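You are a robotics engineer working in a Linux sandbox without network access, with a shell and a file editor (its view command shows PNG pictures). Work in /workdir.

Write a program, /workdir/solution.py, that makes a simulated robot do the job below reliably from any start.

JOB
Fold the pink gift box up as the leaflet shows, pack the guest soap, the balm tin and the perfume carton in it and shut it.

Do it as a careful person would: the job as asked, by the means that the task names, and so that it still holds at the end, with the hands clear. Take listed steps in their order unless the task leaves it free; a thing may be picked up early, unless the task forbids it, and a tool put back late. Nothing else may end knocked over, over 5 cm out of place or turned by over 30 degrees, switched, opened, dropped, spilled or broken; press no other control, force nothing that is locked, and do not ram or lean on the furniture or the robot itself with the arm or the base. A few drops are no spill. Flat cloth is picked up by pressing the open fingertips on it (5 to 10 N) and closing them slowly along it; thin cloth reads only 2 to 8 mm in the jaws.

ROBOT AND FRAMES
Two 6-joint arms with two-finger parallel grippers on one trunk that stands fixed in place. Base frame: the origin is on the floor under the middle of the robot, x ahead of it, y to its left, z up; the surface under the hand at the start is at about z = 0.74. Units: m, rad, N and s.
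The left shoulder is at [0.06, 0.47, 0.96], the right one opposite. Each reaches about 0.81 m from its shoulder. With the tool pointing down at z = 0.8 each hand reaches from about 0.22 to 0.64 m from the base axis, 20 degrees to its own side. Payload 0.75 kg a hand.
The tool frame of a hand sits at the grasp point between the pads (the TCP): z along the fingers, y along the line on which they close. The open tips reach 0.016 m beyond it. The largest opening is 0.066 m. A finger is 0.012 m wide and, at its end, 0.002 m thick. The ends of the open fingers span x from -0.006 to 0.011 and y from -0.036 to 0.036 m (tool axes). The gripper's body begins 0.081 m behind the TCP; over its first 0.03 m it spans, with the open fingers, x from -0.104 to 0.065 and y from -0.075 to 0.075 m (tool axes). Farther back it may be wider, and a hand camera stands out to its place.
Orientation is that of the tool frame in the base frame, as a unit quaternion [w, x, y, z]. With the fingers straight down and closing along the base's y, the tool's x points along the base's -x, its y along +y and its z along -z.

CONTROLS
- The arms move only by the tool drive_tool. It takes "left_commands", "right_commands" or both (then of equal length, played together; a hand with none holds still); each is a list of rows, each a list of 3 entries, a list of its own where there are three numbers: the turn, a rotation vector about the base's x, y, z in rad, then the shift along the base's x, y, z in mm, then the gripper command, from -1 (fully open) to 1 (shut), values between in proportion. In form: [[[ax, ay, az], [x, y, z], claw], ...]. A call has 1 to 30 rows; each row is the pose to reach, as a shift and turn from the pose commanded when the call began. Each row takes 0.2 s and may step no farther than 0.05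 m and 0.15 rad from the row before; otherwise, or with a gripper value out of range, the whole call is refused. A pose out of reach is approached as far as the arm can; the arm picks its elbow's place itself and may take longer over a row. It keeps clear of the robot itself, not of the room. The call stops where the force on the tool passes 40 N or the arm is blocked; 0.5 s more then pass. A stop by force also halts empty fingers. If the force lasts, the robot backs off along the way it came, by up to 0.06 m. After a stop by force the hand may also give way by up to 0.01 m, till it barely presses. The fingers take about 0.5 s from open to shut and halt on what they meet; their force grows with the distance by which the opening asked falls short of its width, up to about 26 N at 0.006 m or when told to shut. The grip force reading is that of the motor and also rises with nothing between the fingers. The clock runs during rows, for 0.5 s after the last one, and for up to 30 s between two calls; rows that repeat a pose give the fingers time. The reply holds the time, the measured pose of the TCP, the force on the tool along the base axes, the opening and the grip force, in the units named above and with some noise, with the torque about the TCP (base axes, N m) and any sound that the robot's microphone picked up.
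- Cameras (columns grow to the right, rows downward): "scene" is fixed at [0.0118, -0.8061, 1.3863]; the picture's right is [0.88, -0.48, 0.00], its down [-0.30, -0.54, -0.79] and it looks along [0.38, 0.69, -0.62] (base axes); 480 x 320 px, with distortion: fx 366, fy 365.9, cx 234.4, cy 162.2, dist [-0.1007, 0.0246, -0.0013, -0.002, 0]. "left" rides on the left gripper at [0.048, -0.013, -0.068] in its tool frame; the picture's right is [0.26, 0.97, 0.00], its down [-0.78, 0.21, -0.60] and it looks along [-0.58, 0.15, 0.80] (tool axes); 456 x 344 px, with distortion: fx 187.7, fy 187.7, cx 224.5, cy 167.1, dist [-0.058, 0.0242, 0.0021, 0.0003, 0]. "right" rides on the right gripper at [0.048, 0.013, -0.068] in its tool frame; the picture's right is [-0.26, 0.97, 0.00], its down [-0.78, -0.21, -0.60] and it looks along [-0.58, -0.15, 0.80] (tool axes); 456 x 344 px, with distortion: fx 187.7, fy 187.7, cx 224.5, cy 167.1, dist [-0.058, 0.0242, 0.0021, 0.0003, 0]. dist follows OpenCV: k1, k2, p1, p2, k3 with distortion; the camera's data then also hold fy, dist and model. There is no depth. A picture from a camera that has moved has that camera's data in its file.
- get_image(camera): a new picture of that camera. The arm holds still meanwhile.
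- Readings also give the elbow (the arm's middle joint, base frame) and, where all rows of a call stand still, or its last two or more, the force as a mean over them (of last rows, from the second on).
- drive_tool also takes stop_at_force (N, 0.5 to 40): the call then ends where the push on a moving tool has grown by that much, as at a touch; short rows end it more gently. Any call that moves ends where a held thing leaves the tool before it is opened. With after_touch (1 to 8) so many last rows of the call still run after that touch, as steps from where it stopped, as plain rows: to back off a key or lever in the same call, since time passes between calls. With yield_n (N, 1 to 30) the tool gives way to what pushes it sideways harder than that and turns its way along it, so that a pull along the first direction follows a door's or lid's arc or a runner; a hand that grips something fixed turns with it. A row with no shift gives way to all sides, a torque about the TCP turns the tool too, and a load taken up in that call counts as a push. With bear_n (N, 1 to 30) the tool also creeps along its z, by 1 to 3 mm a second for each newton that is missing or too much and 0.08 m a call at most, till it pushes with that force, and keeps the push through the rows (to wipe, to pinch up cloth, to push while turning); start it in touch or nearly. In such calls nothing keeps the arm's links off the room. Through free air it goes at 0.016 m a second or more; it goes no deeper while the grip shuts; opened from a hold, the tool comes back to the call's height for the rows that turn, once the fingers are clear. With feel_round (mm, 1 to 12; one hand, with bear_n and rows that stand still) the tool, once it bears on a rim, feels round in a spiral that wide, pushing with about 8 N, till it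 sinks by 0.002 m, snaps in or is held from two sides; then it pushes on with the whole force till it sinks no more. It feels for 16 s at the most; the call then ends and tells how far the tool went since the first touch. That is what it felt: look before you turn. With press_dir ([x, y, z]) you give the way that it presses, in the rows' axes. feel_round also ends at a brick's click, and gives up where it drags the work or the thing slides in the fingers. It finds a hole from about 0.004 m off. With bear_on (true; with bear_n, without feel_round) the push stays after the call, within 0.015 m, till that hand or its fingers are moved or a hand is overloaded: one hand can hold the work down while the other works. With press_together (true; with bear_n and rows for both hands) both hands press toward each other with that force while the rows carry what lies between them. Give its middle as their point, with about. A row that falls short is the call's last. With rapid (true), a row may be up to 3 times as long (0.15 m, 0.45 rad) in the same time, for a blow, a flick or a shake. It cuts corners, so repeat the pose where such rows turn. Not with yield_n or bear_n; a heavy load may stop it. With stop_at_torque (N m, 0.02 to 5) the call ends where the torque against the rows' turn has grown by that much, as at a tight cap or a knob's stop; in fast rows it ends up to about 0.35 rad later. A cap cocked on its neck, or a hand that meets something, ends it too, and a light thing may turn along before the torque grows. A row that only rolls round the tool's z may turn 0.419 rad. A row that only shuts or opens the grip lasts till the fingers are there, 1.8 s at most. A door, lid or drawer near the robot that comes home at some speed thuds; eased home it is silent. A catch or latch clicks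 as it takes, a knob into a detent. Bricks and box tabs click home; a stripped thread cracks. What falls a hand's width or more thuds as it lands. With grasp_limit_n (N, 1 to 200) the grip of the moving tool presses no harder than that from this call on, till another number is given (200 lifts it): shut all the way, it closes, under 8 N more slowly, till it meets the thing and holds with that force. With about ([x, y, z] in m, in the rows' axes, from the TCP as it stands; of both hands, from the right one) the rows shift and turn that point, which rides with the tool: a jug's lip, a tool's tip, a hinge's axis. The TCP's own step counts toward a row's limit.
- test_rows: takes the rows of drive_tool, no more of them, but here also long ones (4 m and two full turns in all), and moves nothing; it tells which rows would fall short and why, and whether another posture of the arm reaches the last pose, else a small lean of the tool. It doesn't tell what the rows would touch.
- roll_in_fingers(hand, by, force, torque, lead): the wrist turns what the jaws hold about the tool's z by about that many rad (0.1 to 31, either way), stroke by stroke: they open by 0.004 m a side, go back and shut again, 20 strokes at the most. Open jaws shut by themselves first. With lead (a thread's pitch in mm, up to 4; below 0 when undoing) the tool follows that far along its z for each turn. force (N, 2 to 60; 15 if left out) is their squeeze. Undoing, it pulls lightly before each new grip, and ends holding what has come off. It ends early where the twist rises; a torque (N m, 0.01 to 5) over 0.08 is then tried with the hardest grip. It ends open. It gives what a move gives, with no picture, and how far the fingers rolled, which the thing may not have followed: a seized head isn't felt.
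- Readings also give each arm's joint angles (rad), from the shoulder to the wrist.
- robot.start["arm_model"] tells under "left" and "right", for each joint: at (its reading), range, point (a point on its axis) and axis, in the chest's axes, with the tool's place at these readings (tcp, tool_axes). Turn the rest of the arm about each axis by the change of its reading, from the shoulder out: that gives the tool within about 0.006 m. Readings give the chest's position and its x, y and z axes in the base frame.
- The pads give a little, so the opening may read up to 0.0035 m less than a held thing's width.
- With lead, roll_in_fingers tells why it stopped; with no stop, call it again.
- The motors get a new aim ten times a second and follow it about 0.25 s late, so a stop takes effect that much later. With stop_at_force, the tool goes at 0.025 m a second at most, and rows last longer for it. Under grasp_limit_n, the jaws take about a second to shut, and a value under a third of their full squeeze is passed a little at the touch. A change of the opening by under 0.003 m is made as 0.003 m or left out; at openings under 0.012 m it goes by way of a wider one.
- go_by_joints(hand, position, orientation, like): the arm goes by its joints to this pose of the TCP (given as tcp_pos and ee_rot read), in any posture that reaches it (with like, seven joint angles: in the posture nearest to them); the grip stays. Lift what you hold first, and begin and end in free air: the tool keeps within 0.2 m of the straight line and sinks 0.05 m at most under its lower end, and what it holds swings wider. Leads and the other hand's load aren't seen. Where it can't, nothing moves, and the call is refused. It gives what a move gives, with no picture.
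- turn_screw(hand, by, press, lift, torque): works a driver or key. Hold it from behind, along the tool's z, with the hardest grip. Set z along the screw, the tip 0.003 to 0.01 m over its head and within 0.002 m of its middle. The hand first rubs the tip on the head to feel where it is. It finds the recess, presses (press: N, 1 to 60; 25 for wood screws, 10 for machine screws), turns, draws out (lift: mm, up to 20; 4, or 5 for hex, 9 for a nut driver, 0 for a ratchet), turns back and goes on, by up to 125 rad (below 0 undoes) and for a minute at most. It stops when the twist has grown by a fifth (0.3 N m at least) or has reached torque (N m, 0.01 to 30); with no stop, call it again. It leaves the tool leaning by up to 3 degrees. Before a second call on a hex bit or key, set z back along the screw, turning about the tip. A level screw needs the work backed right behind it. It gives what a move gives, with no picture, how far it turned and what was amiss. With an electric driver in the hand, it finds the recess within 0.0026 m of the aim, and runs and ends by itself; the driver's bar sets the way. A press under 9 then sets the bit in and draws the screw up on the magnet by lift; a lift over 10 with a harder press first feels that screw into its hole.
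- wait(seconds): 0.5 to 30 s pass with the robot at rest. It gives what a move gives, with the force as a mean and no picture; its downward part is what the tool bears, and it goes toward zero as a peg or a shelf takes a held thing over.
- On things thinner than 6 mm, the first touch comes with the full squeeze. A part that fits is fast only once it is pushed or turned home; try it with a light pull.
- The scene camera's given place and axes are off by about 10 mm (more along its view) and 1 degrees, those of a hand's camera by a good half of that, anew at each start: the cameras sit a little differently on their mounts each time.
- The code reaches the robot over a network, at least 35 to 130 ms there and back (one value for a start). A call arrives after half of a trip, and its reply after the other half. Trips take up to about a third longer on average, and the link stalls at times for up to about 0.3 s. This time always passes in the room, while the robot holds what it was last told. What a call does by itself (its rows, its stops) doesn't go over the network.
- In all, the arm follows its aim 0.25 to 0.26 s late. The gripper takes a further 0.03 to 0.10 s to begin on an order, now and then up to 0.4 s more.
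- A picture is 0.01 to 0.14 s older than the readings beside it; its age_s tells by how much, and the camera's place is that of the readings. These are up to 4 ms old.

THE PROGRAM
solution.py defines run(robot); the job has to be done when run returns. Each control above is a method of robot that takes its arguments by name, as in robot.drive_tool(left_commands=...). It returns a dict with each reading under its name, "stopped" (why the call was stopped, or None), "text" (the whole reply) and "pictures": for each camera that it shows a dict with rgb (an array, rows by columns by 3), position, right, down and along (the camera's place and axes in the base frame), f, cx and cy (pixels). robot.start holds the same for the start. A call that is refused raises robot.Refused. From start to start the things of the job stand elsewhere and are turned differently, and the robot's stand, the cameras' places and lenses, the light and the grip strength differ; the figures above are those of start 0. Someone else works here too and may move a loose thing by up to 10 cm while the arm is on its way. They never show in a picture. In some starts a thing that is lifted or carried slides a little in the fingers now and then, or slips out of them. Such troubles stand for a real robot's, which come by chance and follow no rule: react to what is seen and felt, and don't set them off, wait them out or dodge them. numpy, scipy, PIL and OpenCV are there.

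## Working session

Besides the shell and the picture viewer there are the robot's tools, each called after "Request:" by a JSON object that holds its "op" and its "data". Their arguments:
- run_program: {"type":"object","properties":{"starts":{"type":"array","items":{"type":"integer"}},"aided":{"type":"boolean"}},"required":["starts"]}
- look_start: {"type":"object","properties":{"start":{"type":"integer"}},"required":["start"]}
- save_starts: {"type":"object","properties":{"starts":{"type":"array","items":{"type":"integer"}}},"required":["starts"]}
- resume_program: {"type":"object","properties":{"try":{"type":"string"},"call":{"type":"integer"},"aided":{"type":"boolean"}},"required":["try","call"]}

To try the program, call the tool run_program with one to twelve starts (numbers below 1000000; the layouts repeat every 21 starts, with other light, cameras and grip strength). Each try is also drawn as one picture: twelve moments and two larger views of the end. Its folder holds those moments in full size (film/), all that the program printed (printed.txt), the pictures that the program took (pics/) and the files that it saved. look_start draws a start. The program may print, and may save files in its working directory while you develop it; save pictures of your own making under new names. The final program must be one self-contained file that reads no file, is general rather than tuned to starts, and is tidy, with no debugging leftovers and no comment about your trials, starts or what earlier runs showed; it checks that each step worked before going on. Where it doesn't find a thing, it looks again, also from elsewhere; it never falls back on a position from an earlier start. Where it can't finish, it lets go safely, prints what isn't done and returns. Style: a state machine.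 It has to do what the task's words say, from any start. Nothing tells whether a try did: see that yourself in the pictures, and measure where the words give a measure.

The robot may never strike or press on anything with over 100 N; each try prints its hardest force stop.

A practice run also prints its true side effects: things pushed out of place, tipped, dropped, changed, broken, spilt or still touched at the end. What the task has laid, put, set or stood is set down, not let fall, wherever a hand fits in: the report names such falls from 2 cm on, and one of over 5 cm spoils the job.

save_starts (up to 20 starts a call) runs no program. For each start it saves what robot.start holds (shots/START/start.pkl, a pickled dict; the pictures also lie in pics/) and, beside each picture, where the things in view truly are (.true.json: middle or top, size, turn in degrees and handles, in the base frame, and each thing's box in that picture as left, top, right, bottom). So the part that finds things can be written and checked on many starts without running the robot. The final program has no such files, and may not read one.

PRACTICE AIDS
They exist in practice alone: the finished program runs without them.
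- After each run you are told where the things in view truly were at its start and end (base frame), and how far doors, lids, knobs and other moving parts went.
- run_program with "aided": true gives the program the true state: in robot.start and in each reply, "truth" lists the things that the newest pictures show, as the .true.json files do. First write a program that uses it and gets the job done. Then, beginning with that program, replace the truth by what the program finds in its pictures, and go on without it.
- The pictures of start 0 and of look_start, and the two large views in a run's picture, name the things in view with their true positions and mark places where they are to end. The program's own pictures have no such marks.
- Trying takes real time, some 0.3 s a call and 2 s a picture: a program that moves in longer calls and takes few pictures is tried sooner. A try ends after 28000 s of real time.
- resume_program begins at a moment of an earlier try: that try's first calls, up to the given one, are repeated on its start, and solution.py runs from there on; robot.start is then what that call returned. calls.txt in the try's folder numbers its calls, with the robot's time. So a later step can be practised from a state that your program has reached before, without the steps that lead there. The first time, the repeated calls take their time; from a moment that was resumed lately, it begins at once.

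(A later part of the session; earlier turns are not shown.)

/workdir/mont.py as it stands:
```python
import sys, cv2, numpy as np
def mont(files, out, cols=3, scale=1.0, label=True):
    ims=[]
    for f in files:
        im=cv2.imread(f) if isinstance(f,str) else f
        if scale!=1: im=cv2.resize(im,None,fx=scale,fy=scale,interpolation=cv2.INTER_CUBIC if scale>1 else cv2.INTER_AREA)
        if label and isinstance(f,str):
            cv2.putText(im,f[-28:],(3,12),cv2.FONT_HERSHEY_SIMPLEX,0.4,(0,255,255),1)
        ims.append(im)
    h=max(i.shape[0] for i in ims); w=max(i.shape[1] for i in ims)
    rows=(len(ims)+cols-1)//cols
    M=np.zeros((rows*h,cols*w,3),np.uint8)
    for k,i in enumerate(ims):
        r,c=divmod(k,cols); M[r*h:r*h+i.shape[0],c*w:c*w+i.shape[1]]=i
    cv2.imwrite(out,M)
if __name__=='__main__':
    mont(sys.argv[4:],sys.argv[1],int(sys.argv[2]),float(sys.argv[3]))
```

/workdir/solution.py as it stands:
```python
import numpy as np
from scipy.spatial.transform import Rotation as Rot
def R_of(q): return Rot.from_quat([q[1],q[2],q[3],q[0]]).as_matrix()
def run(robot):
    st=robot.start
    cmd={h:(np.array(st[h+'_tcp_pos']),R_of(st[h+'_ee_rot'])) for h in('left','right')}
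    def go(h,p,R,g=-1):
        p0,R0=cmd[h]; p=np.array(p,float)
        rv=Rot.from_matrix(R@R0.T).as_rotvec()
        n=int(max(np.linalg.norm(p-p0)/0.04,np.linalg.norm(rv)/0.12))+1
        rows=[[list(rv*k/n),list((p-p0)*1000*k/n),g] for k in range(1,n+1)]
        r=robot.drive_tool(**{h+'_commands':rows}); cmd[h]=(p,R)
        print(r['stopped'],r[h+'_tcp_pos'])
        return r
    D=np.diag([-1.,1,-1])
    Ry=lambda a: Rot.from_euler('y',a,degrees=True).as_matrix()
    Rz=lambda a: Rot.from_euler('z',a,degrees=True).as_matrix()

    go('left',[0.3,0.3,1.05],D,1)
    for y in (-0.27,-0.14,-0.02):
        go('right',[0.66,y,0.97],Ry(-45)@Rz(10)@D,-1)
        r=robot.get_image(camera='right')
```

View /workdir/view/a.png

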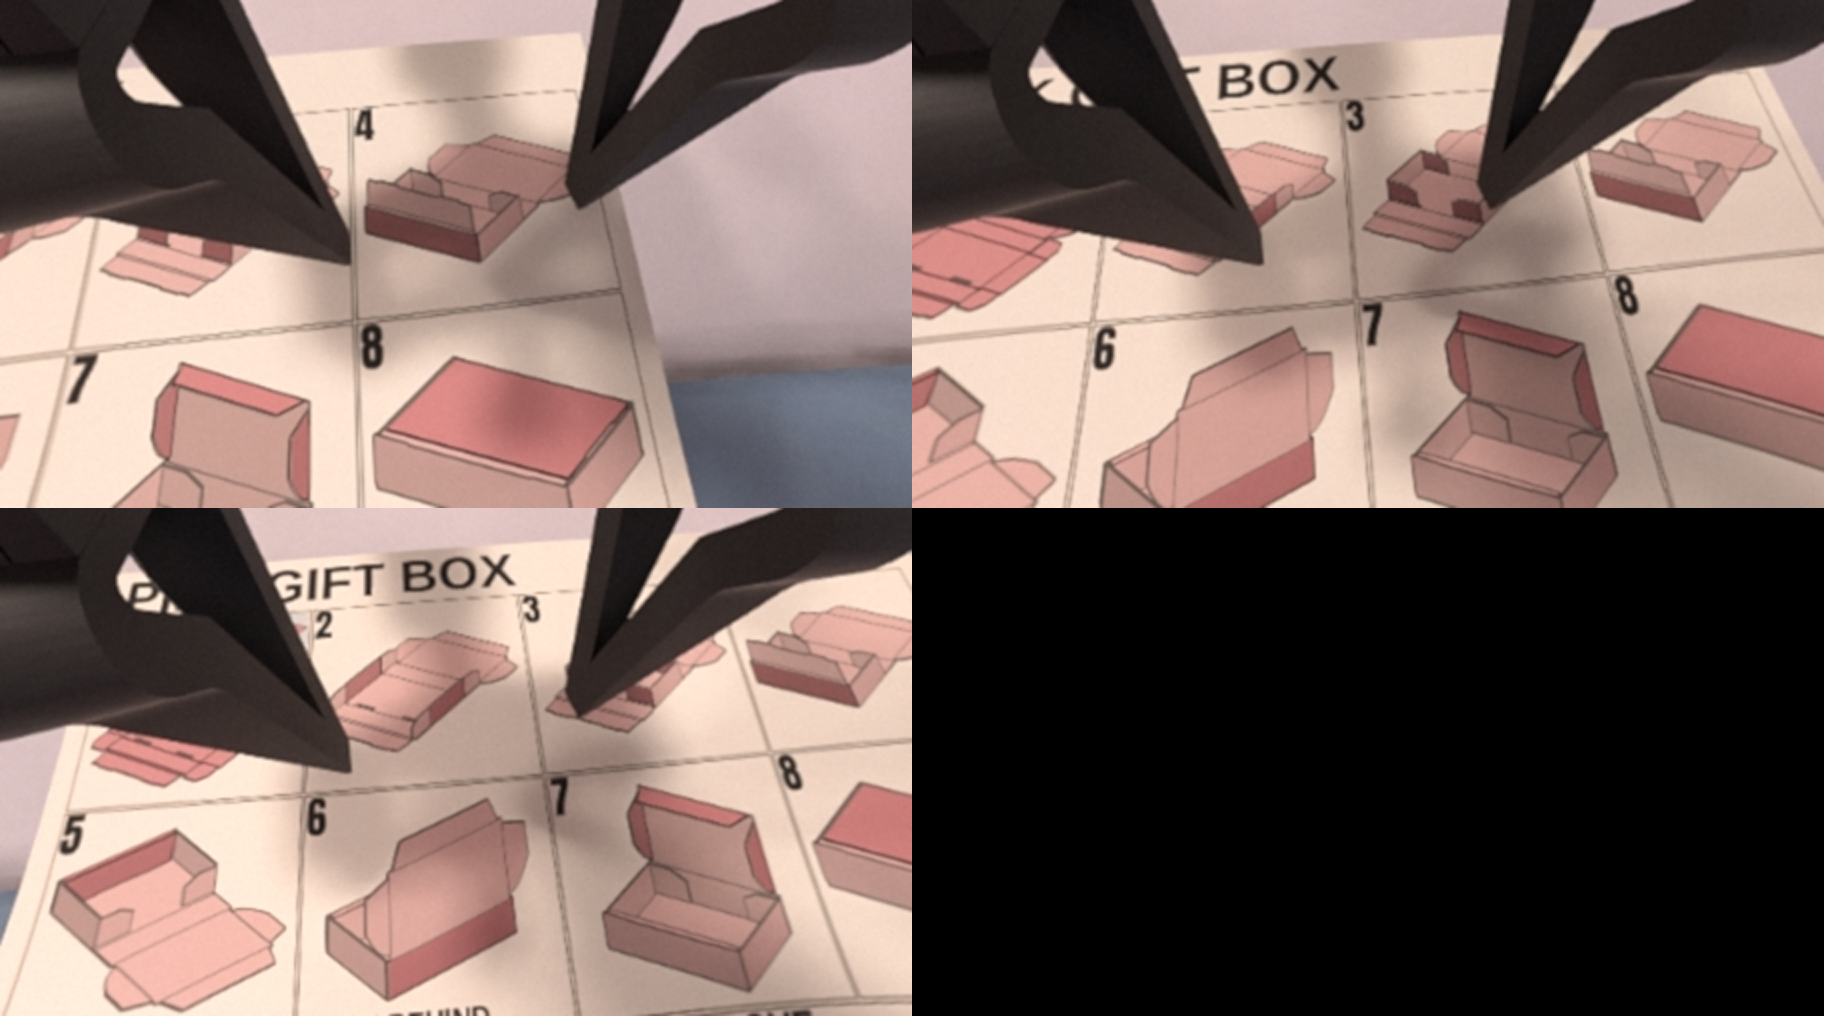

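```bash
cd /workdir; mkdir -p dev
cat > dev/base.py <<'E'
import numpy as np, cv2, pickle, time
from scipy.spatial.transform import Rotation as Rot
np.set_printoptions(precision=4,suppress=True,linewidth=200)
def R_of(q): return Rot.from_quat([q[1],q[2],q[3],q[0]]).as_matrix()
def q_of(R):
    q=Rot.from_matrix(R).as_quat(); return [float(q[3]),float(q[0]),float(q[1]),float(q[2])]
def rot(v): return cv2.Rodrigues(np.asarray(v,float))[0]
def rvec(R): return Rot.from_matrix(R).as_rotvec()
def Rx(a): return rot([np.radians(a),0,0])
def Ry(a): return rot([0,np.radians(a),0])
def Rz(a): return rot([0,0,np.radians(a)])
def unit(v): v=np.asarray(v,float); return v/np.linalg.norm(v)
def V(*a): return np.array(a,float)
DOWN=np.diag([-1.,1,-1])
def aim(az,tilt,roll=0):
    """fingers lean by tilt from straight down toward azimuth az; roll 0: jaws level, camera below/behind"""
    return Rz(az)@Ry(-tilt)@DOWN@Rz(roll)
class Kin:
    def __init__(s,m,chest):
        ix=[0,1,3,4,5,6]
        s.at=np.array(m['at'])[ix]; s.lim=np.array(m['range'])[ix]
        s.pt=np.array(m['point'])[ix]+chest; s.ax=np.array([unit(m['axis'][i]) for i in ix])
        s.p0=np.array(m['tcp'])+chest; u,_,vt=np.linalg.svd(np.array(m['tool_axes']).T); s.R0=u@vt
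    def fk(s,q):
        R=np.eye(3); t=np.zeros(3); P=[];A=[]
        for i in range(6):
            P.append(R@s.pt[i]+t); A.append(R@s.ax[i])
            Ri=rot(s.ax[i]*(q[i]-s.at[i])); t=t+R@(s.pt[i]-Ri@s.pt[i]); R=R@Ri
        p=R@s.p0+t; P=np.array(P);A=np.array(A)
        J=np.vstack([np.cross(A,p-P).T,A.T])
        return p,R@s.R0,J,P
    def ik(s,p,R,q):
        q=np.array(q,float)
        for it in range(60):
            pp,RR,J,_=s.fk(q); e=np.r_[p-pp,0.2*rvec(R@RR.T)]
            if np.linalg.norm(e)<1e-5: break
            J=J*np.array([1,1,1,.2,.2,.2])[:,None]
            dq=J.T@np.linalg.solve(J@J.T+1e-5*np.eye(6),e); dq*=min(1,0.4/np.abs(dq).max())
            q=np.clip(q+dq,s.lim[:,0],s.lim[:,1])
        return q,np.linalg.norm(e)
class Rig:
    def __init__(s,robot,cmd=None):
        s.r=robot; s.last=robot.start; s.log=[]
        s.cmd=cmd or {h:[s.p(h),s.R(h)] for h in('left','right')}
        s.g={h:1-2*s.last[h+'_width']/0.066 for h in('left','right')}
        s.g={h:float(np.clip(v,-1,1)) for h,v in s.g.items()}
        s.truth={}; s.note(robot.start,'start')
    def p(s,h): return np.array(s.last[h+'_tcp_pos'])
    def R(s,h): return R_of(s.last[h+'_ee_rot'])
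    def F(s,h): return np.array(s.last[h+'_wrist_force'])
    def note(s,r,what,**k):
        s.last=r
        tr=r.get('truth') or []
        if isinstance(tr,dict): tr=tr.get('things',[])
        for t in tr: s.truth[t['name'].replace('pink gift box ','')]=t
        s.log.append(dict(what=what,r=r,cmd={h:[c[0].copy(),c[1].copy()] for h,c in s.cmd.items()},g=dict(s.g),**k))
    def save(s): pickle.dump(s.log,open('log.pkl','wb'))
    def pic(s,c):
        r=s.r.get_image(camera=c); s.note(r,'pic'); return r['pictures'][c]
    def path(s,h,way,step=0.04,turn=0.12):
        p0,R0=s.cmd[h]; g0=s.g[h]; out=[]
        for w in way:
            p=p0 if w[0] is None else np.asarray(w[0],float); R=R0 if w[1] is None else w[1]; g=w[2] if len(w)>2 else g0
            rv=rvec(R@R0.T); n=int(max(np.linalg.norm(p-p0)/step,np.linalg.norm(rv)/turn))+1
            out+=[(p0+(p-p0)*k/n,rot(rv*k/n)@R0,g) for k in range(1,n+1)]
            p0,R0,g0=p,R,g
        return out
    def go(s,step=0.04,turn=0.12,opt={},**ways):
        rows={h:s.path(h,w if isinstance(w,list) else [w],step,turn) for h,w in ways.items()}
        n=max(len(v) for v in rows.values())
        for h in rows: rows[h]+=[rows[h][-1]]*(n-len(rows[h]))
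        for i in range(0,n,30):
            kw={}
            for h,v in rows.items():
                p0,R0=s.cmd[h]
                kw[h+'_commands']=[[rvec(R@R0.T).tolist(),((p-p0)*1000).tolist(),float(g)] for p,R,g in v[i:i+30]]
            r=s.r.drive_tool(**kw,**opt)
            for h,v in rows.items():
                p,R,g=v[i:i+30][-1]; s.cmd[h]=[p,R]; s.g[h]=g
            s.note(r,'go',opt=opt)
            bad=[k for k in r if 'out of reach' in k]
            if r['stopped'] or bad:
                print('  !!',r['stopped'],[(k[:5],r[k]) for k in bad])
                for h in rows:
                    if r['stopped'] or any(k.startswith(h) for k in bad): s.cmd[h]=[s.p(h),s.R(h)]
                break
        return r
    def show(s,tag,*hs):
        for h in hs: print(f"{tag:10s} t={s.last['clock']:.1f} {h[0]} p={s.p(h)*1000} lag={np.round((s.cmd[h][0]-s.p(h))*1000,1)} rlag={np.round(np.degrees(rvec(s.cmd[h][1]@s.R(h).T)),1)} F={s.F(h)} w={s.last[h+'_width']}")
    def angles(s):
        ab=lambda n:''.join(w[0] for w in n.split()).upper() if ' ' in n else n
        b=s.truth['pink gift box']
        print('   box',b['centre'],b['yaw'],'tilt',b.get('tilt'),' '.join(f"{ab(n)}={t['now']:.0f}" for n,t in sorted(s.truth.items()) if 'now' in t and abs(t['now'])>=1))
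    def box(s):
        b=s.truth['pink gift box']; return V(b['centre'][0],b['centre'][1],0.74),Rz(b['yaw']),b['yaw']
E
cat > mk.sh <<'E'
#!/bin/bash
# usage: mk.sh files... -> solution.py
cat "$@" > /workdir/solution.py; python3 -m py_compile /workdir/solution.py
E
chmod +x mk.sh
cat > dev/e1.py <<'E'
def run(robot):
    g=Rig(robot); c,B,yaw=g.box()
    print(type(robot.start['truth']), [a for a in dir(robot) if not a.startswith('_')])
    g.go(left=(V(0.25,0.36,1.02),aim(-30,10)),right=(V(0.25,-0.36,1.02),aim(30,10)))
    g.pic('scene')
    for h,sg in(('right',-1),('left',1)):
        for (x,y,z,az,t,ro,gr) in [(0.38,0.08,0.98,45,0,0,-1),(0.33,0.0,0.90,50,10,0,-1),(0.26,0.04,0.83,50,0,0,-1),(0.42,0.06,0.85,50,10,0,-1),(0.50,0.08,0.85,45,10,-45,-1),(0.30,0.0,0.85,60,30,180*sg*0+90*sg,0),(0.33,0.10,0.80,70,40,90*sg,1),(0.33,0.10,0.80,70,40,0,0.5)]:
            g.go(**{h:(V(x,sg*y,z),aim(-sg*az,t,ro),gr)}); g.show('pose',h); g.pic(h)
        g.go(**{h:(V(0.25,sg*0.36,1.02),aim(-sg*30,10),-1)})
    g.save()
E
./mk.sh dev/base.py dev/e1.py
```

```text
(no output)
```

Request:
{"op": "run_program", "data": {"starts": [4], "aided": true}}

```text
start 4: the program ran to its end; ended at 43 s after 36 calls; force stops 0; side effects: none; picture: runs/005_start4/film.png
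truly, at the start (base frame, m): pink gift box middle [0.335, -0.02, 0.741], turned -82.0 degrees; guest soap middle [0.371, 0.145, 0.749], turned 83.0 degrees; pink gift box inside top [0.337, -0.02, 0.743], turned -82.0 degrees; balm tin middle [0.466, 0.21, 0.749], turned -129.0 degrees; perfume carton middle [0.295, -0.228, 0.75], turned -50.0 degrees; pink gift box right side middle [0.351, -0.126, 0.741], turned to 0.0 degrees (shut 90.0, open 0.0); pink gift box right back ear middle [0.427, -0.114, 0.741], turned to 0.0 degrees (shut 90.0, open 0.0); pink gift box right front ear middle [0.273, -0.137, 0.741], turned to -0.0 degrees (shut 90.0, open 0.0); pink gift box right lid wing middle [0.5, -0.093, 0.741], turned to 0.0 degrees (shut 90.0, open 0.0); pink gift box back wall middle [0.412, -0.009, 0.741], turned to -0.0 degrees (shut 90.0, open 0.0); pink gift box front wall middle [0.259, -0.031, 0.741], turned to -0.0 degrees (shut 90.0, open 0.0); pink gift box left back ear middle [0.395, 0.097, 0.741], turned to 0.0 degrees (shut 90.0, open 0.0); pink gift box lid middle [0.483, 0.002, 0.741], turned to -0.0 degrees (shut 90.0, open 0.0); pink gift box wall top middle [0.235, -0.035, 0.741], turned to -0.0 degrees (shut 90.0, open 0.0); pink gift box left side middle [0.32, 0.086, 0.741], turned to 0.0 degrees (shut 90.0, open 0.0); pink gift box inner wall middle [0.212, -0.038, 0.741], turned to 0.0 degrees (shut 90.0, open 0.0)
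truly, at the end (base frame, m): pink gift box middle [0.335, -0.02, 0.741], turned -82.0 degrees; guest soap middle [0.371, 0.145, 0.749], turned 83.0 degrees; pink gift box inside top [0.337, -0.02, 0.743], turned -82.0 degrees; balm tin middle [0.466, 0.21, 0.749], turned -129.0 degrees; perfume carton middle [0.295, -0.228, 0.75], turned -50.0 degrees; pink gift box right front ear middle [0.273, -0.137, 0.741], turned to -0.0 degrees (shut 90.0, open 0.0); pink gift box right side middle [0.351, -0.126, 0.741], turned to 0.0 degrees (shut 90.0, open 0.0); pink gift box left side middle [0.32, 0.086, 0.741], turned to 0.0 degrees (shut 90.0, open 0.0); pink gift box left front ear middle [0.242, 0.074, 0.741], turned to -0.0 degrees (shut 90.0, open 0.0); pink gift box left back ear middle [0.395, 0.097, 0.741], turned to 0.0 degrees (shut 90.0, open 0.0); pink gift box right back ear middle [0.427, -0.114, 0.741], turned to 0.0 degrees (shut 90.0, open 0.0); pink gift box inner wall middle [0.212, -0.038, 0.741], turned to 0.0 degrees (shut 90.0, open 0.0); pink gift box wall top middle [0.235, -0.035, 0.741], turned to -0.0 degrees (shut 90.0, open 0.0); pink gift box front wall middle [0.259, -0.031, 0.741], turned to -0.0 degrees (shut 90.0, open 0.0); pink gift box left lid wing middle [0.471, 0.098, 0.741], turned to 0.0 degrees (shut 90.0, open 0.0)
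truly, parts that move: pink gift box right side turns from 90 (shut) to 0 (open) degrees: 0 at the start, 0 to 0 on the way, 0 at the end; pink gift box right back ear turns from 90 (shut) to 0 (open) degrees: 0 at the start, 0 to 0 on the way, 0 at the end; pink gift box right front ear turns from 90 (shut) to 0 (open) degrees: -0 at the start, -0 to -0 on the way, -0 at the end; pink gift box right lid wing turns from 90 (shut) to 0 (open) degrees: 0 at the start, 0 to 0 on the way, 0 at the end; pink gift box back wall turns from 90 (shut) to 0 (open) degrees: -0 at the start, -0 to -0 on the way, -0 at the end; pink gift box front wall turns from 90 (shut) to 0 (open) degrees: -0 at the start, -0 to -0 on the way, -0 at the end; pink gift box left back ear turns from 90 (shut) to 0 (open) degrees: 0 at the start, 0 to 0 on the way, 0 at the end; pink gift box lid turns from 90 (shut) to 0 (open) degrees: -0 at the start, -0 to -0 on the way, -0 at the end
<class 'list'> ['Refused', 'start']
pose       t=4.3 r p=[379.1 -81.9 978.9] lag=[0.9 1.9 1.1] rlag=[-0.3 -0.7  0.1] F=[-6.4 -8.1 -2. ] w=0.0659
pose       t=5.8 r p=[328.5  -0.9 902.7] lag=[ 1.5  0.9 -2.7] rlag=[-0.4 -0.6 -0.2] F=[1.1 1.  3.8] w=0.0659
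pose       t=7.1 r p=[259.  -44.4 823.8] lag=[1.  4.4 6.2] rlag=[ 0.5 -1.  -0.2] F=[ 4.3  8.3 -2.9] w=0.0659
pose       t=8.8 r p=[417.7 -63.8 851. ] lag=[ 2.3  3.8 -1. ] rlag=[-0.1 -0.8  0.1] F=[-7.1 -7.7  0.6] w=0.0659
pose       t=10.7 r p=[496.6 -82.2 850. ] lag=[3.4 2.2 0. ] rlag=[ 0.  -1.5  0.1] F=[-10.9  -9.3   0.1] w=0.0659
pose       t=13.3 r p=[299.6  -4.4 840.1] lag=[0.4 4.4 9.9] rlag=[ 2.5 -2.  -0.1] F=[ 4.8  9.2 -3.8] w=0.033
  !! None [('right', 'row 3 (row 3: joint 6 at its end (1 is at the shoulder); short by 0.024 m and 0.052 rad)')]
pose       t=15.0 r p=[323.6 -81.8 806.6] lag=[0. 0. 0.] rlag=[0. 0. 0.] F=[ 4.1  6.  -6. ] w=0.0
pose       t=18.3 r p=[328.4 -98.1 800.6] lag=[ 1.6 -1.9 -0.6] rlag=[1.9 0.5 0.3] F=[ 4.5  5.6 -3.9] w=0.016
pose       t=23.1 l p=[377.9  82.5 979.1] lag=[ 2.1 -2.5  0.9] rlag=[-0.  -0.6 -0.4] F=[-7.5  9.4 -3. ] w=0.0659
pose       t=24.8 l p=[328.9   0.7 903.8] lag=[ 1.1 -0.7 -3.8] rlag=[ 0.6 -0.3 -0.1] F=[ 0.5 -2.2  2.8] w=0.0659
pose       t=26.1 l p=[259.6  42.7 824.8] lag=[ 0.4 -2.7  5.2] rlag=[-0.3 -0.5  0.2] F=[ 4.9 -7.9 -2.1] w=0.0659
pose       t=27.8 l p=[418.3  67.  847. ] lag=[ 1.7 -7.   3. ] rlag=[-0.3 -0.9 -0.3] F=[-7.2  7.8  1. ] w=0.0659
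pose       t=30.2 l p=[497.   82.9 847.8] lag=[ 3.  -2.9  2.2] rlag=[-0.1 -0.1  0.1] F=[-10.5   9.3  -0.1] w=0.0659
pose       t=35.3 l p=[299.8   4.  839.2] lag=[ 0.2 -4.  10.8] rlag=[-2.  -1.8  0.3] F=[ 4.3 -9.2 -3.2] w=0.033
  !! None [('left ', 'row 3 (row 3: joint 6 at its end (1 is at the shoulder); short by 0.025 m and 0.052 rad)')]
pose       t=37.0 l p=[320.7  80.4 806.6] lag=[0. 0. 0.] rlag=[0. 0. 0.] F=[ 5.1 -6.6 -5.5] w=0.0
pose       t=40.4 l p=[332.8  99.2 801.8] lag=[-2.8  0.8 -1.8] rlag=[-1.7  0.7 -0.2] F=[ 4.6 -4.4 -3. ] w=0.016
```

```bash
cd /workdir; ls runs/005_start4 runs/005_start4/pics/*.png; python3 mont.py view/a.png 4 0.9 $(ls runs/005_start4/pics/*right.png | tail -8); python3 - <<'E'
import pickle
L=pickle.load(open('runs/005_start4/log.pkl','rb'))
for l in L:
    if l['what']=='go': print(l['r']['right_joint angles'], l['r']['left_joint angles'])
print([t['name'] for t in L[5]['r']['truth']])
E
```

```text
runs/005_start4/pics/000_left.png
runs/005_start4/pics/000_right.png
runs/005_start4/pics/000_scene.png
runs/005_start4/pics/002_scene.png
runs/005_start4/pics/004_right.png
runs/005_start4/pics/006_right.png
runs/005_start4/pics/009_right.png
runs/005_start4/pics/011_right.png
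runs/005_start4/pics/013_right.png
runs/005_start4/pics/016_right.png
runs/005_start4/pics/018_right.png
runs/005_start4/pics/020_right.png
runs/005_start4/pics/024_left.png
runs/005_start4/pics/027_left.png
runs/005_start4/pics/029_left.png
runs/005_start4/pics/031_left.png
runs/005_start4/pics/034_left.png
runs/005_start4/pics/037_left.png
runs/005_start4/pics/039_left.png
runs/005_start4/pics/042_left.png

runs/005_start4:
calls.txt
film
film.png
log.pkl
pics
printed.txt
solution.py
[0.513, -0.567, 0.0, 2.215, 0.014, 1.319, -0.016] [0.522, -0.579, 0.0, 2.218, 0.009, 1.323, 0.0]
[0.878, 0.532, 0.0, 1.07, 0.014, 1.545, 0.093] [0.522, -0.579, 0.0, 2.218, 0.009, 1.323, 0.0]
[1.058, 0.59, 0.0, 1.239, -0.021, 1.141, 0.19] [0.522, -0.579, 0.0, 2.218, 0.009, 1.323, 0.0]
[1.129, 0.586, 0.0, 1.522, 0.014, 1.049, 0.246] [0.522, -0.579, 0.0, 2.218, 0.009, 1.323, 0.0]
[0.843, 0.658, 0.0, 1.299, 0.021, 1.019, -0.037] [0.522, -0.579, 0.0, 2.218, 0.009, 1.323, 0.0]
[0.717, 0.833, 0.0, 0.977, 0.031, 1.178, -0.86] [0.522, -0.579, 0.0, 2.218, 0.009, 1.323, 0.0]
[1.101, 0.487, 0.0, 1.724, -0.037, 0.463, -1.489] [0.522, -0.579, 0.0, 2.218, 0.009, 1.323, 0.0]
[0.897, 0.424, 0.0, 2.07, 1.267, 0.192, -3.067] [0.522, -0.579, 0.0, 2.218, 0.009, 1.323, 0.0]
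[0.857, 0.422, 0.0, 2.147, 1.89, 0.215, -2.196] [0.522, -0.579, 0.0, 2.218, 0.009, 1.323, 0.0]
[0.564, -0.557, 0.0, 2.203, -0.031, 1.349, 0.037] [0.522, -0.579, 0.0, 2.218, 0.009, 1.323, 0.0]
[0.564, -0.557, 0.0, 2.199, -0.031, 1.353, 0.037] [0.881, 0.531, 0.0, 1.072, 0.007, 1.546, 0.101]
[0.564, -0.557, 0.0, 2.199, -0.031, 1.353, 0.037] [1.059, 0.586, 0.0, 1.243, -0.024, 1.134, 0.195]
[0.564, -0.557, 0.0, 2.199, -0.031, 1.353, 0.037] [1.131, 0.585, 0.0, 1.518, 0.005, 1.047, 0.251]
[0.564, -0.557, 0.0, 2.199, -0.031, 1.353, 0.037] [0.84, 0.66, 0.0, 1.311, 0.016, 1.012, -0.037]
[0.564, -0.557, 0.0, 2.199, -0.031, 1.353, 0.037] [0.721, 0.819, 0.0, 1.012, 0.012, 1.14, 0.714]
[0.564, -0.557, 0.0, 2.199, -0.031, 1.353, 0.037] [1.101, 0.487, 0.0, 1.731, -0.031, 0.447, -1.496]
[0.564, -0.557, 0.0, 2.199, -0.031, 1.353, 0.037] [0.904, 0.422, 0.0, 2.073, 1.288, 0.188, -3.079]
[0.564, -0.557, 0.0, 2.199, -0.031, 1.354, 0.037] [0.845, 0.422, 0.0, 2.14, 1.857, 0.223, -2.175]
[0.564, -0.557, 0.0, 2.199, -0.031, 1.354, 0.037] [0.553, -0.541, 0.0, 2.206, -0.023, 1.332, 0.026]
['pink gift box', 'guest soap', 'pink gift box inside', 'balm tin', 'perfume carton', 'pink gift box front wall', 'pink gift box back wall', 'pink gift box left side', 'pink gift box wall top', 'pink gift box left front ear', 'pink gift box left back ear', 'pink gift box inner wall', 'pink gift box right side', 'pink gift box right front ear', 'pink gift box right back ear', 'pink gift box lid']
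```

View /workdir/view/a.png

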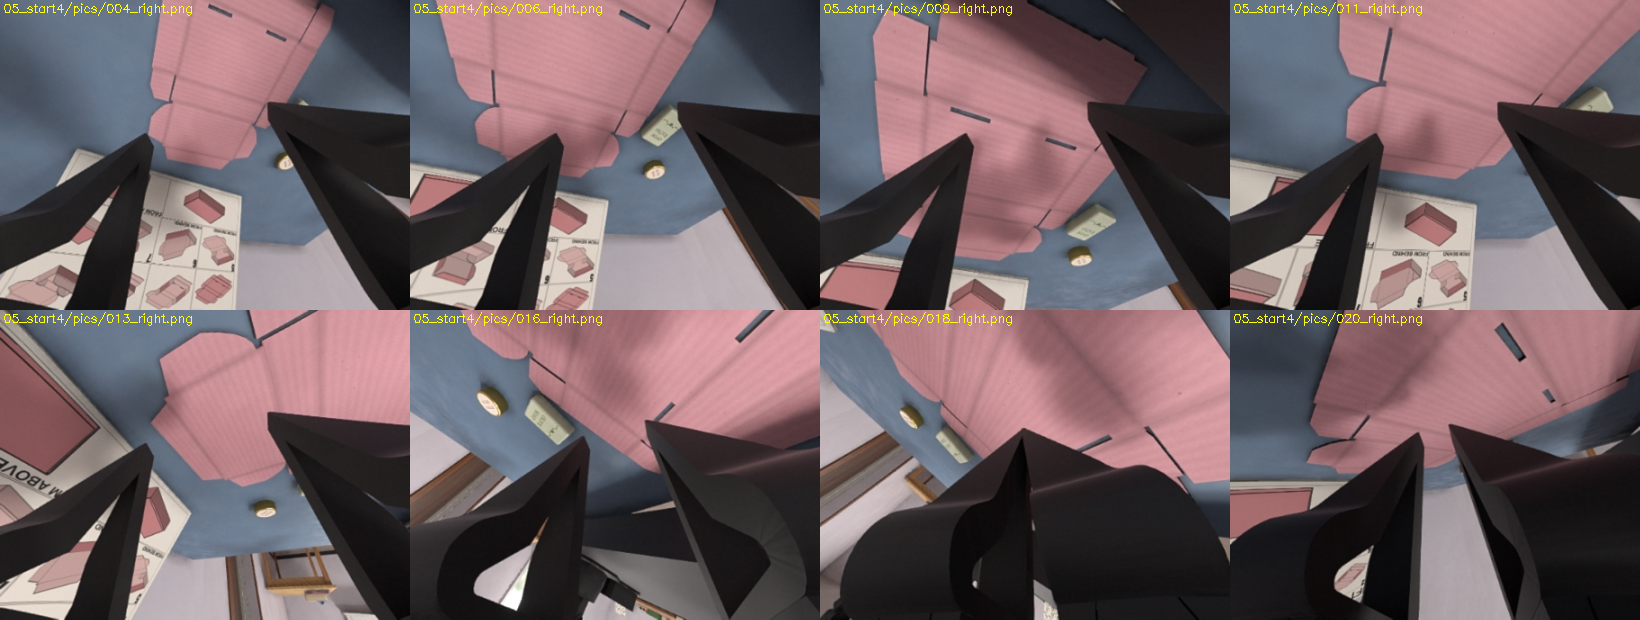

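```bash
cd /workdir; cat > dev/vis.py <<'E'
class Cam:
    def __init__(s,d):
        s.rgb=d['rgb']; s.p=np.array(d['position'],float)
        u,_,vt=np.linalg.svd(np.array([d['right'],d['down'],d['along']],float).T); s.R=u@vt
        s.f=V(d['f'],d.get('fy',d['f'])); s.c=V(d['cx'],d['cy']); s.k=np.array(d.get('dist',np.zeros(5)),float)
        s.h,s.w=s.rgb.shape[:2]
    def pix(s,Xc):
        z=np.maximum(Xc[...,2],1e-4); x=Xc[...,0]/z; y=Xc[...,1]/z; r2=np.minimum(x*x+y*y,4.)
        k1,k2,p1,p2,k3=s.k; m=1+r2*(k1+r2*(k2+r2*k3))
        return np.stack([x*m+2*p1*x*y+p2*(r2+2*x*x),y*m+p1*(r2+2*y*y)+2*p2*x*y],-1)*s.f+s.c
    def proj(s,X): return s.pix((np.asarray(X,float)-s.p)@s.R)
    def ray(s,uv):
        K=np.array([[s.f[0],0,s.c[0]],[0,s.f[1],s.c[1]],[0,0,1]])
        n=cv2.undistortPointsIter(np.asarray(uv,float).reshape(-1,1,2),K,s.k,None,None,(3,30,1e-9)).reshape(-1,2)
        return np.c_[n,np.ones(len(n))]@s.R.T
    def hit(s,uv,z):
        d=s.ray(uv); return s.p+d*((z-s.p[2])/d[:,2])[:,None]
E
cat > lib.py <<'E'
for f in ('base','vis'): exec(open(f'/workdir/dev/{f}.py').read())
from mont import mont
import glob, json
def load(n): return pickle.load(open(glob.glob(f'/workdir/runs/{n:03d}_*/log.pkl')[0],'rb'))
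def rect(cam,c,B,z=0.7426,res=3,ext=(-140,140,-160,250)):
    xs=np.arange(ext[0],ext[1],1/res); ys=np.arange(ext[3],ext[2],-1/res)
    X,Y=np.meshgrid(xs,ys); P=np.stack([X/1000,Y/1000,0*X],-1)@B.T+V(c[0],c[1],z)
    uv=cam.proj(P).astype(np.float32)
    return cv2.remap(cam.rgb[...,::-1].copy(),uv[...,0],uv[...,1],cv2.INTER_CUBIC)
E
python3 - <<'E'
from lib import *
L=load(5); P=[l['r']['pictures'] for l in L if l['what']=='pic']
c=V(0.335,-0.02,0.74);B=Rz(-82)
ims=[rect(Cam(list(P[i].values())[0]),c,B,res=2) for i in (0,1,3)]
for im in ims:
    for x in range(-120,140,20): cv2.line(im,((x+140)*2,0),((x+140)*2,820),(255,255,255) if x else (0,255,0),1) if x%40==0 else None
    for y in range(-160,250,40): cv2.line(im,(0,(250-y)*2),(560,(250-y)*2),(255,255,255) if y else (0,255,0),1)
mont(ims,'view/a.png',3)
E
```

```text
(no output)
```

View /workdir/view/a.png

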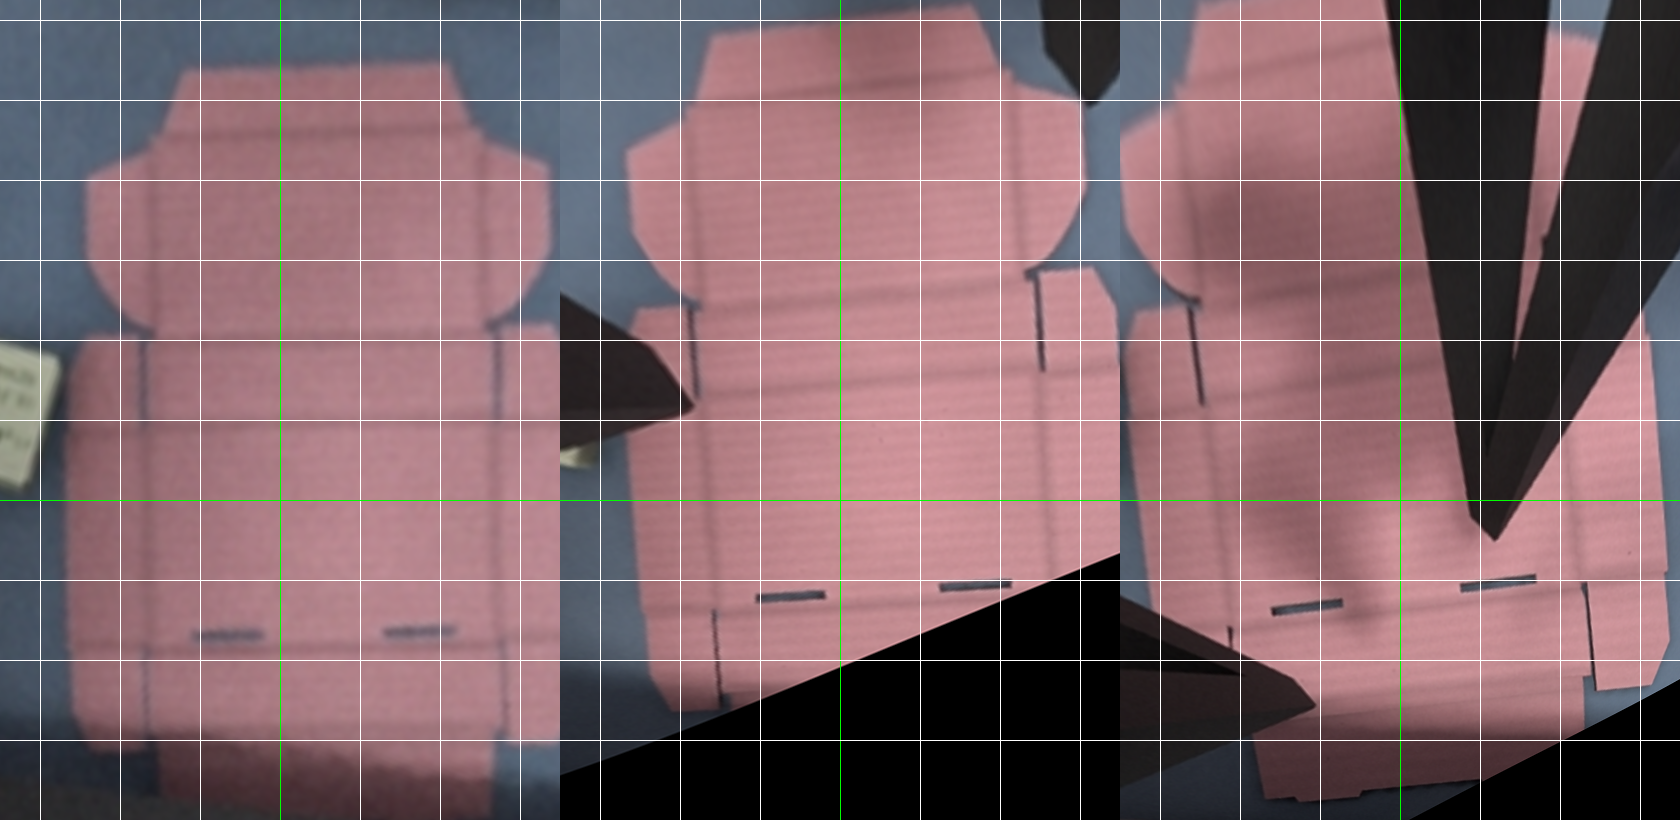

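```bash
cd /workdir; cat > dev/e2.py <<'E'
def run(robot):
    g=Rig(robot); c,B,yaw=g.box()
    # left camera looks level along -y at the right gripper
    Rl=aim(-90,54)
    g.go(left=(V(0.33,0.06,0.93),Rl,-1),right=(V(0.33,-0.08,0.89),aim(90,0),1))
    for ro,gr in ((0,1),(90,1),(90,-1),(-90,1),(45,1),(0,-1)):
        g.go(right=(None,aim(90,0,ro),gr)); g.go(right=(None,None,gr)); g.show('p','right'); g.pic('left')
    g.go(left=(V(0.33,0.15,0.95),aim(-60,20),1),right=(V(0.33,-0.2,0.95),aim(60,20),1))
    P=lambda x,y,z:c+B@V(x,y,z)/1000
    RL=aim(-60,25); RR=aim(yaw+180,35,90)
    g.go(left=(P(-30,0,45),RL),right=(P(150,0,45),RR)); g.show('above','left','right'); g.pic('left'); g.pic('right')
    for z in (25,18,14,10,6,2,-2,-6):
        g.go(left=(P(-30,0,z),RL),right=(P(150,0,max(z,6)),RR)); g.show('z%d'%z,'left','right')
    g.pic('left'); g.pic('right'); g.pic('scene')
    g.save()
E
./mk.sh dev/base.py dev/e2.py
```

```text
(no output)
```

Request:
{"op": "run_program", "data": {"starts": [4], "aided": true}}

```text
start 4: the program ran to its end; ended at 38 s after 34 calls; force stops 0; side effects: gb box is still touched; picture: runs/006_start4/film.png
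truly, at the start (base frame, m): pink gift box middle [0.335, -0.02, 0.741], turned -82.0 degrees; guest soap middle [0.371, 0.145, 0.749], turned 83.0 degrees; pink gift box inside top [0.337, -0.02, 0.743], turned -82.0 degrees; balm tin middle [0.466, 0.21, 0.749], turned -129.0 degrees; perfume carton middle [0.295, -0.228, 0.75], turned -50.0 degrees; pink gift box right side middle [0.351, -0.126, 0.741], turned to 0.0 degrees (shut 90.0, open 0.0); pink gift box right back ear middle [0.427, -0.114, 0.741], turned to 0.0 degrees (shut 90.0, open 0.0); pink gift box right front ear middle [0.273, -0.137, 0.741], turned to -0.0 degrees (shut 90.0, open 0.0); pink gift box right lid wing middle [0.5, -0.093, 0.741], turned to 0.0 degrees (shut 90.0, open 0.0); pink gift box back wall middle [0.412, -0.009, 0.741], turned to -0.0 degrees (shut 90.0, open 0.0); pink gift box front wall middle [0.259, -0.031, 0.741], turned to -0.0 degrees (shut 90.0, open 0.0); pink gift box left back ear middle [0.395, 0.097, 0.741], turned to 0.0 degrees (shut 90.0, open 0.0); pink gift box lid middle [0.483, 0.002, 0.741], turned to -0.0 degrees (shut 90.0, open 0.0); pink gift box wall top middle [0.235, -0.035, 0.741], turned to -0.0 degrees (shut 90.0, open 0.0); pink gift box left side middle [0.32, 0.086, 0.741], turned to 0.0 degrees (shut 90.0, open 0.0); pink gift box inner wall middle [0.212, -0.038, 0.741], turned to 0.0 degrees (shut 90.0, open 0.0)
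truly, at the end (base frame, m): pink gift box middle [0.342, -0.032, 0.741], turned -82.0 degrees; guest soap middle [0.371, 0.145, 0.749], turned 83.0 degrees; pink gift box inside top [0.344, -0.032, 0.743], turned -82.0 degrees; balm tin middle [0.466, 0.21, 0.749], turned -129.0 degrees; perfume carton middle [0.295, -0.228, 0.75], turned -50.0 degrees; pink gift box right side middle [0.358, -0.138, 0.742], turned to 0.0 degrees (shut 90.0, open 0.0); pink gift box left side middle [0.326, 0.074, 0.742], turned to 0.0 degrees (shut 90.0, open 0.0); pink gift box front wall middle [0.266, -0.044, 0.742], turned to 0.0 degrees (shut 90.0, open 0.0); pink gift box right back ear middle [0.434, -0.127, 0.742], turned to 0.0 degrees (shut 90.0, open 0.0); pink gift box right front ear middle [0.28, -0.15, 0.742], turned to 0.0 degrees (shut 90.0, open 0.0); pink gift box back wall middle [0.419, -0.021, 0.742], turned to 0.0 degrees (shut 90.0, open 0.0); pink gift box wall top middle [0.242, -0.047, 0.742], turned to -0.0 degrees (shut 90.0, open 0.0); pink gift box left front ear middle [0.248, 0.062, 0.742], turned to 0.0 degrees (shut 90.0, open 0.0); pink gift box left back ear middle [0.402, 0.085, 0.742], turned to 0.0 degrees (shut 90.0, open 0.0); pink gift box inner wall middle [0.219, -0.051, 0.742], turned to -0.0 degrees (shut 90.0, open 0.0); pink gift box lid middle [0.49, -0.01, 0.742], turned to -0.0 degrees (shut 90.0, open 0.0)
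truly, parts that move: pink gift box right side turns from 90 (shut) to 0 (open) degrees: 0 at the start, 0 to 0 on the way, 0 at the end; pink gift box right back ear turns from 90 (shut) to 0 (open) degrees: 0 at the start, 0 to 0 on the way, 0 at the end; pink gift box right front ear turns from 90 (shut) to 0 (open) degrees: -0 at the start, -0 to -0 on the way, 0 at the end; pink gift box right lid wing turns from 90 (shut) to 0 (open) degrees: 0 at the start, 0 to 0 on the way, 0 at the end; pink gift box back wall turns from 90 (shut) to 0 (open) degrees: -0 at the start, -0 to -0 on the way, 0 at the end; pink gift box front wall turns from 90 (shut) to 0 (open) degrees: -0 at the start, -0 to -0 on the way, 0 at the end; pink gift box left back ear turns from 90 (shut) to 0 (open) degrees: 0 at the start, 0 to 0 on the way, 0 at the end; pink gift box lid turns from 90 (shut) to 0 (open) degrees: -0 at the start, -0 to -0 on the way, -0 at the end
2] rlag=[ 0.2  0.1 -0.1] F=[3.  4.3 1.1] w=0.0
p          t=11.5 r p=[330.3 -81.1 890.1] lag=[-0.3  1.1 -0.1] rlag=[ 0.3  0.2 -0. ] F=[1.9 1.8 0.6] w=0.0659
p          t=18.4 r p=[330.  -83.  891.3] lag=[ 0.   3.  -1.3] rlag=[ 1.7 -1.3  0.2] F=[-1.1 -3.8  1. ] w=0.0
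p          t=23.9 r p=[329.2 -81.9 882.8] lag=[0.8 1.9 7.2] rlag=[ 0.4 -1.3 -0.3] F=[ 5.1  8.2 -1. ] w=0.0
p          t=26.8 r p=[328.2 -83.3 884.7] lag=[1.8 3.3 5.3] rlag=[ 0.9 -1.7  0.2] F=[-2.5 -3.4 -2.6] w=0.0657
above      t=31.3 l p=[328.6  14.7 785.4] lag=[ 2.2 -5.  -0.4] rlag=[-0.1 -0.9  0.1] F=[-2.8  5.1  2.7] w=0.0
above      t=31.3 r p=[ 350.8 -170.4  789.7] lag=[ 5.1  1.9 -4.7] rlag=[-0.  -0.2  0.1] F=[-4.4 -3.3  2.8] w=0.0
z25        t=32.2 l p=[328.6  14.5 766.7] lag=[ 2.2 -4.8 -1.7] rlag=[-0.1 -0.8  0.1] F=[-2.8  4.5  3.6] w=0.0
z25        t=32.2 r p=[ 350.5 -169.7  770.3] lag=[ 5.4  1.2 -5.3] rlag=[-0.2 -0.3  0.1] F=[-5.2 -3.5  3.8] w=0.0
z18        t=33.1 l p=[329.2  13.4 762.6] lag=[ 1.6 -3.7 -4.6] rlag=[ 0.3 -0.6  0. ] F=[-4.5  7.9  7.5] w=0.0
z18        t=33.1 r p=[ 351.2 -170.1  763.3] lag=[ 4.7  1.6 -5.3] rlag=[-0.2 -0.4  0.3] F=[-4.3 -2.5  3.5] w=0.0
z14        t=33.9 l p=[329.9  12.  762.1] lag=[ 0.9 -2.3 -8.1] rlag=[ 0.7 -0.3  0.1] F=[-5.8  9.3 13.2] w=0.0
z14        t=33.9 r p=[ 351.7 -169.8  758.8] lag=[ 4.2  1.3 -4.8] rlag=[-0.2 -0.4  0.3] F=[-5.4 -2.6  4.1] w=0.0
z10        t=34.7 l p=[331.4   9.4 762.1] lag=[ -0.6   0.3 -12.1] rlag=[ 1.1 -0.2 -0. ] F=[-6.6 10.9 17.9] w=0.0
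z10        t=34.7 r p=[ 351.7 -170.   754.4] lag=[ 4.2  1.5 -4.4] rlag=[-0.2 -0.4  0.4] F=[-3.8 -2.7  4. ] w=0.0
z6         t=35.5 l p=[332.3   7.9 762.2] lag=[ -1.5   1.8 -16.2] rlag=[1.6 0.3 0.1] F=[-6.1 11.2 20.4] w=0.0
z6         t=35.5 r p=[ 351.6 -170.1  750.5] lag=[ 4.3  1.6 -4.5] rlag=[-0.2 -0.2  0.4] F=[-4.3 -2.6  5.4] w=0.0
z2         t=36.3 l p=[333.5   6.1 762.2] lag=[ -2.7   3.6 -20.2] rlag=[2.  0.5 0.1] F=[-7.6 13.1 25.8] w=0.0
z2         t=36.3 r p=[ 351.7 -170.1  750.5] lag=[ 4.2  1.6 -4.5] rlag=[-0.3 -0.3  0.4] F=[-3.9 -3.1  5.3] w=0.0
z-2        t=37.1 l p=[334.4   4.1 762.3] lag=[ -3.6   5.6 -24.3] rlag=[2.4 0.7 0. ] F=[-8.4 12.7 28. ] w=0.0
z-2        t=37.1 r p=[ 351.7 -170.1  750.5] lag=[ 4.2  1.6 -4.5] rlag=[-0.3 -0.3  0.4] F=[-4.9 -2.4  4.6] w=0.0
z-6        t=37.9 l p=[335.5   3.1 762.3] lag=[ -4.7   6.6 -28.3] rlag=[ 2.8  0.8 -0. ] F=[-10.   15.9  31. ] w=0.0
z-6        t=37.9 r p=[ 351.7 -170.1  750.5] lag=[ 4.2  1.6 -4.5] rlag=[-0.3 -0.3  0.4] F=[-5.2 -3.7  5.7] w=0.0
```

```bash
cd /workdir; head -8 runs/006_start4/printed.txt; python3 - <<'E'
from lib import *
L=load(6); P=[list(l['r']['pictures'].values())[0]['rgb'][...,::-1] for l in L if l['what']=='pic']
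mont([cv2.rotate(p,cv2.ROTATE_180) for p in P[:6]+P[8:10]]+[P[10].copy()],'view/a.png',3,1.2)
E
```

```text
p          t=5.2 r p=[329.2 -84.1 892.2] lag=[ 0.8  4.1 -2.2] rlag=[ 0.4 -1.5  0.5] F=[-5.2 -6.5  0.1] w=0.0
p          t=9.5 r p=[330.6 -81.6 889.8] lag=[-0.6  1.6  0.2] rlag=[ 0.2  0.1 -0.1] F=[3.  4.3 1.1] w=0.0
p          t=11.5 r p=[330.3 -81.1 890.1] lag=[-0.3  1.1 -0.1] rlag=[ 0.3  0.2 -0. ] F=[1.9 1.8 0.6] w=0.0659
p          t=18.4 r p=[330.  -83.  891.3] lag=[ 0.   3.  -1.3] rlag=[ 1.7 -1.3  0.2] F=[-1.1 -3.8  1. ] w=0.0
p          t=23.9 r p=[329.2 -81.9 882.8] lag=[0.8 1.9 7.2] rlag=[ 0.4 -1.3 -0.3] F=[ 5.1  8.2 -1. ] w=0.0
p          t=26.8 r p=[328.2 -83.3 884.7] lag=[1.8 3.3 5.3] rlag=[ 0.9 -1.7  0.2] F=[-2.5 -3.4 -2.6] w=0.0657
above      t=31.3 l p=[328.6  14.7 785.4] lag=[ 2.2 -5.  -0.4] rlag=[-0.1 -0.9  0.1] F=[-2.8  5.1  2.7] w=0.0
above      t=31.3 r p=[ 350.8 -170.4  789.7] lag=[ 5.1  1.9 -4.7] rlag=[-0.  -0.2  0.1] F=[-4.4 -3.3  2.8] w=0.0
```

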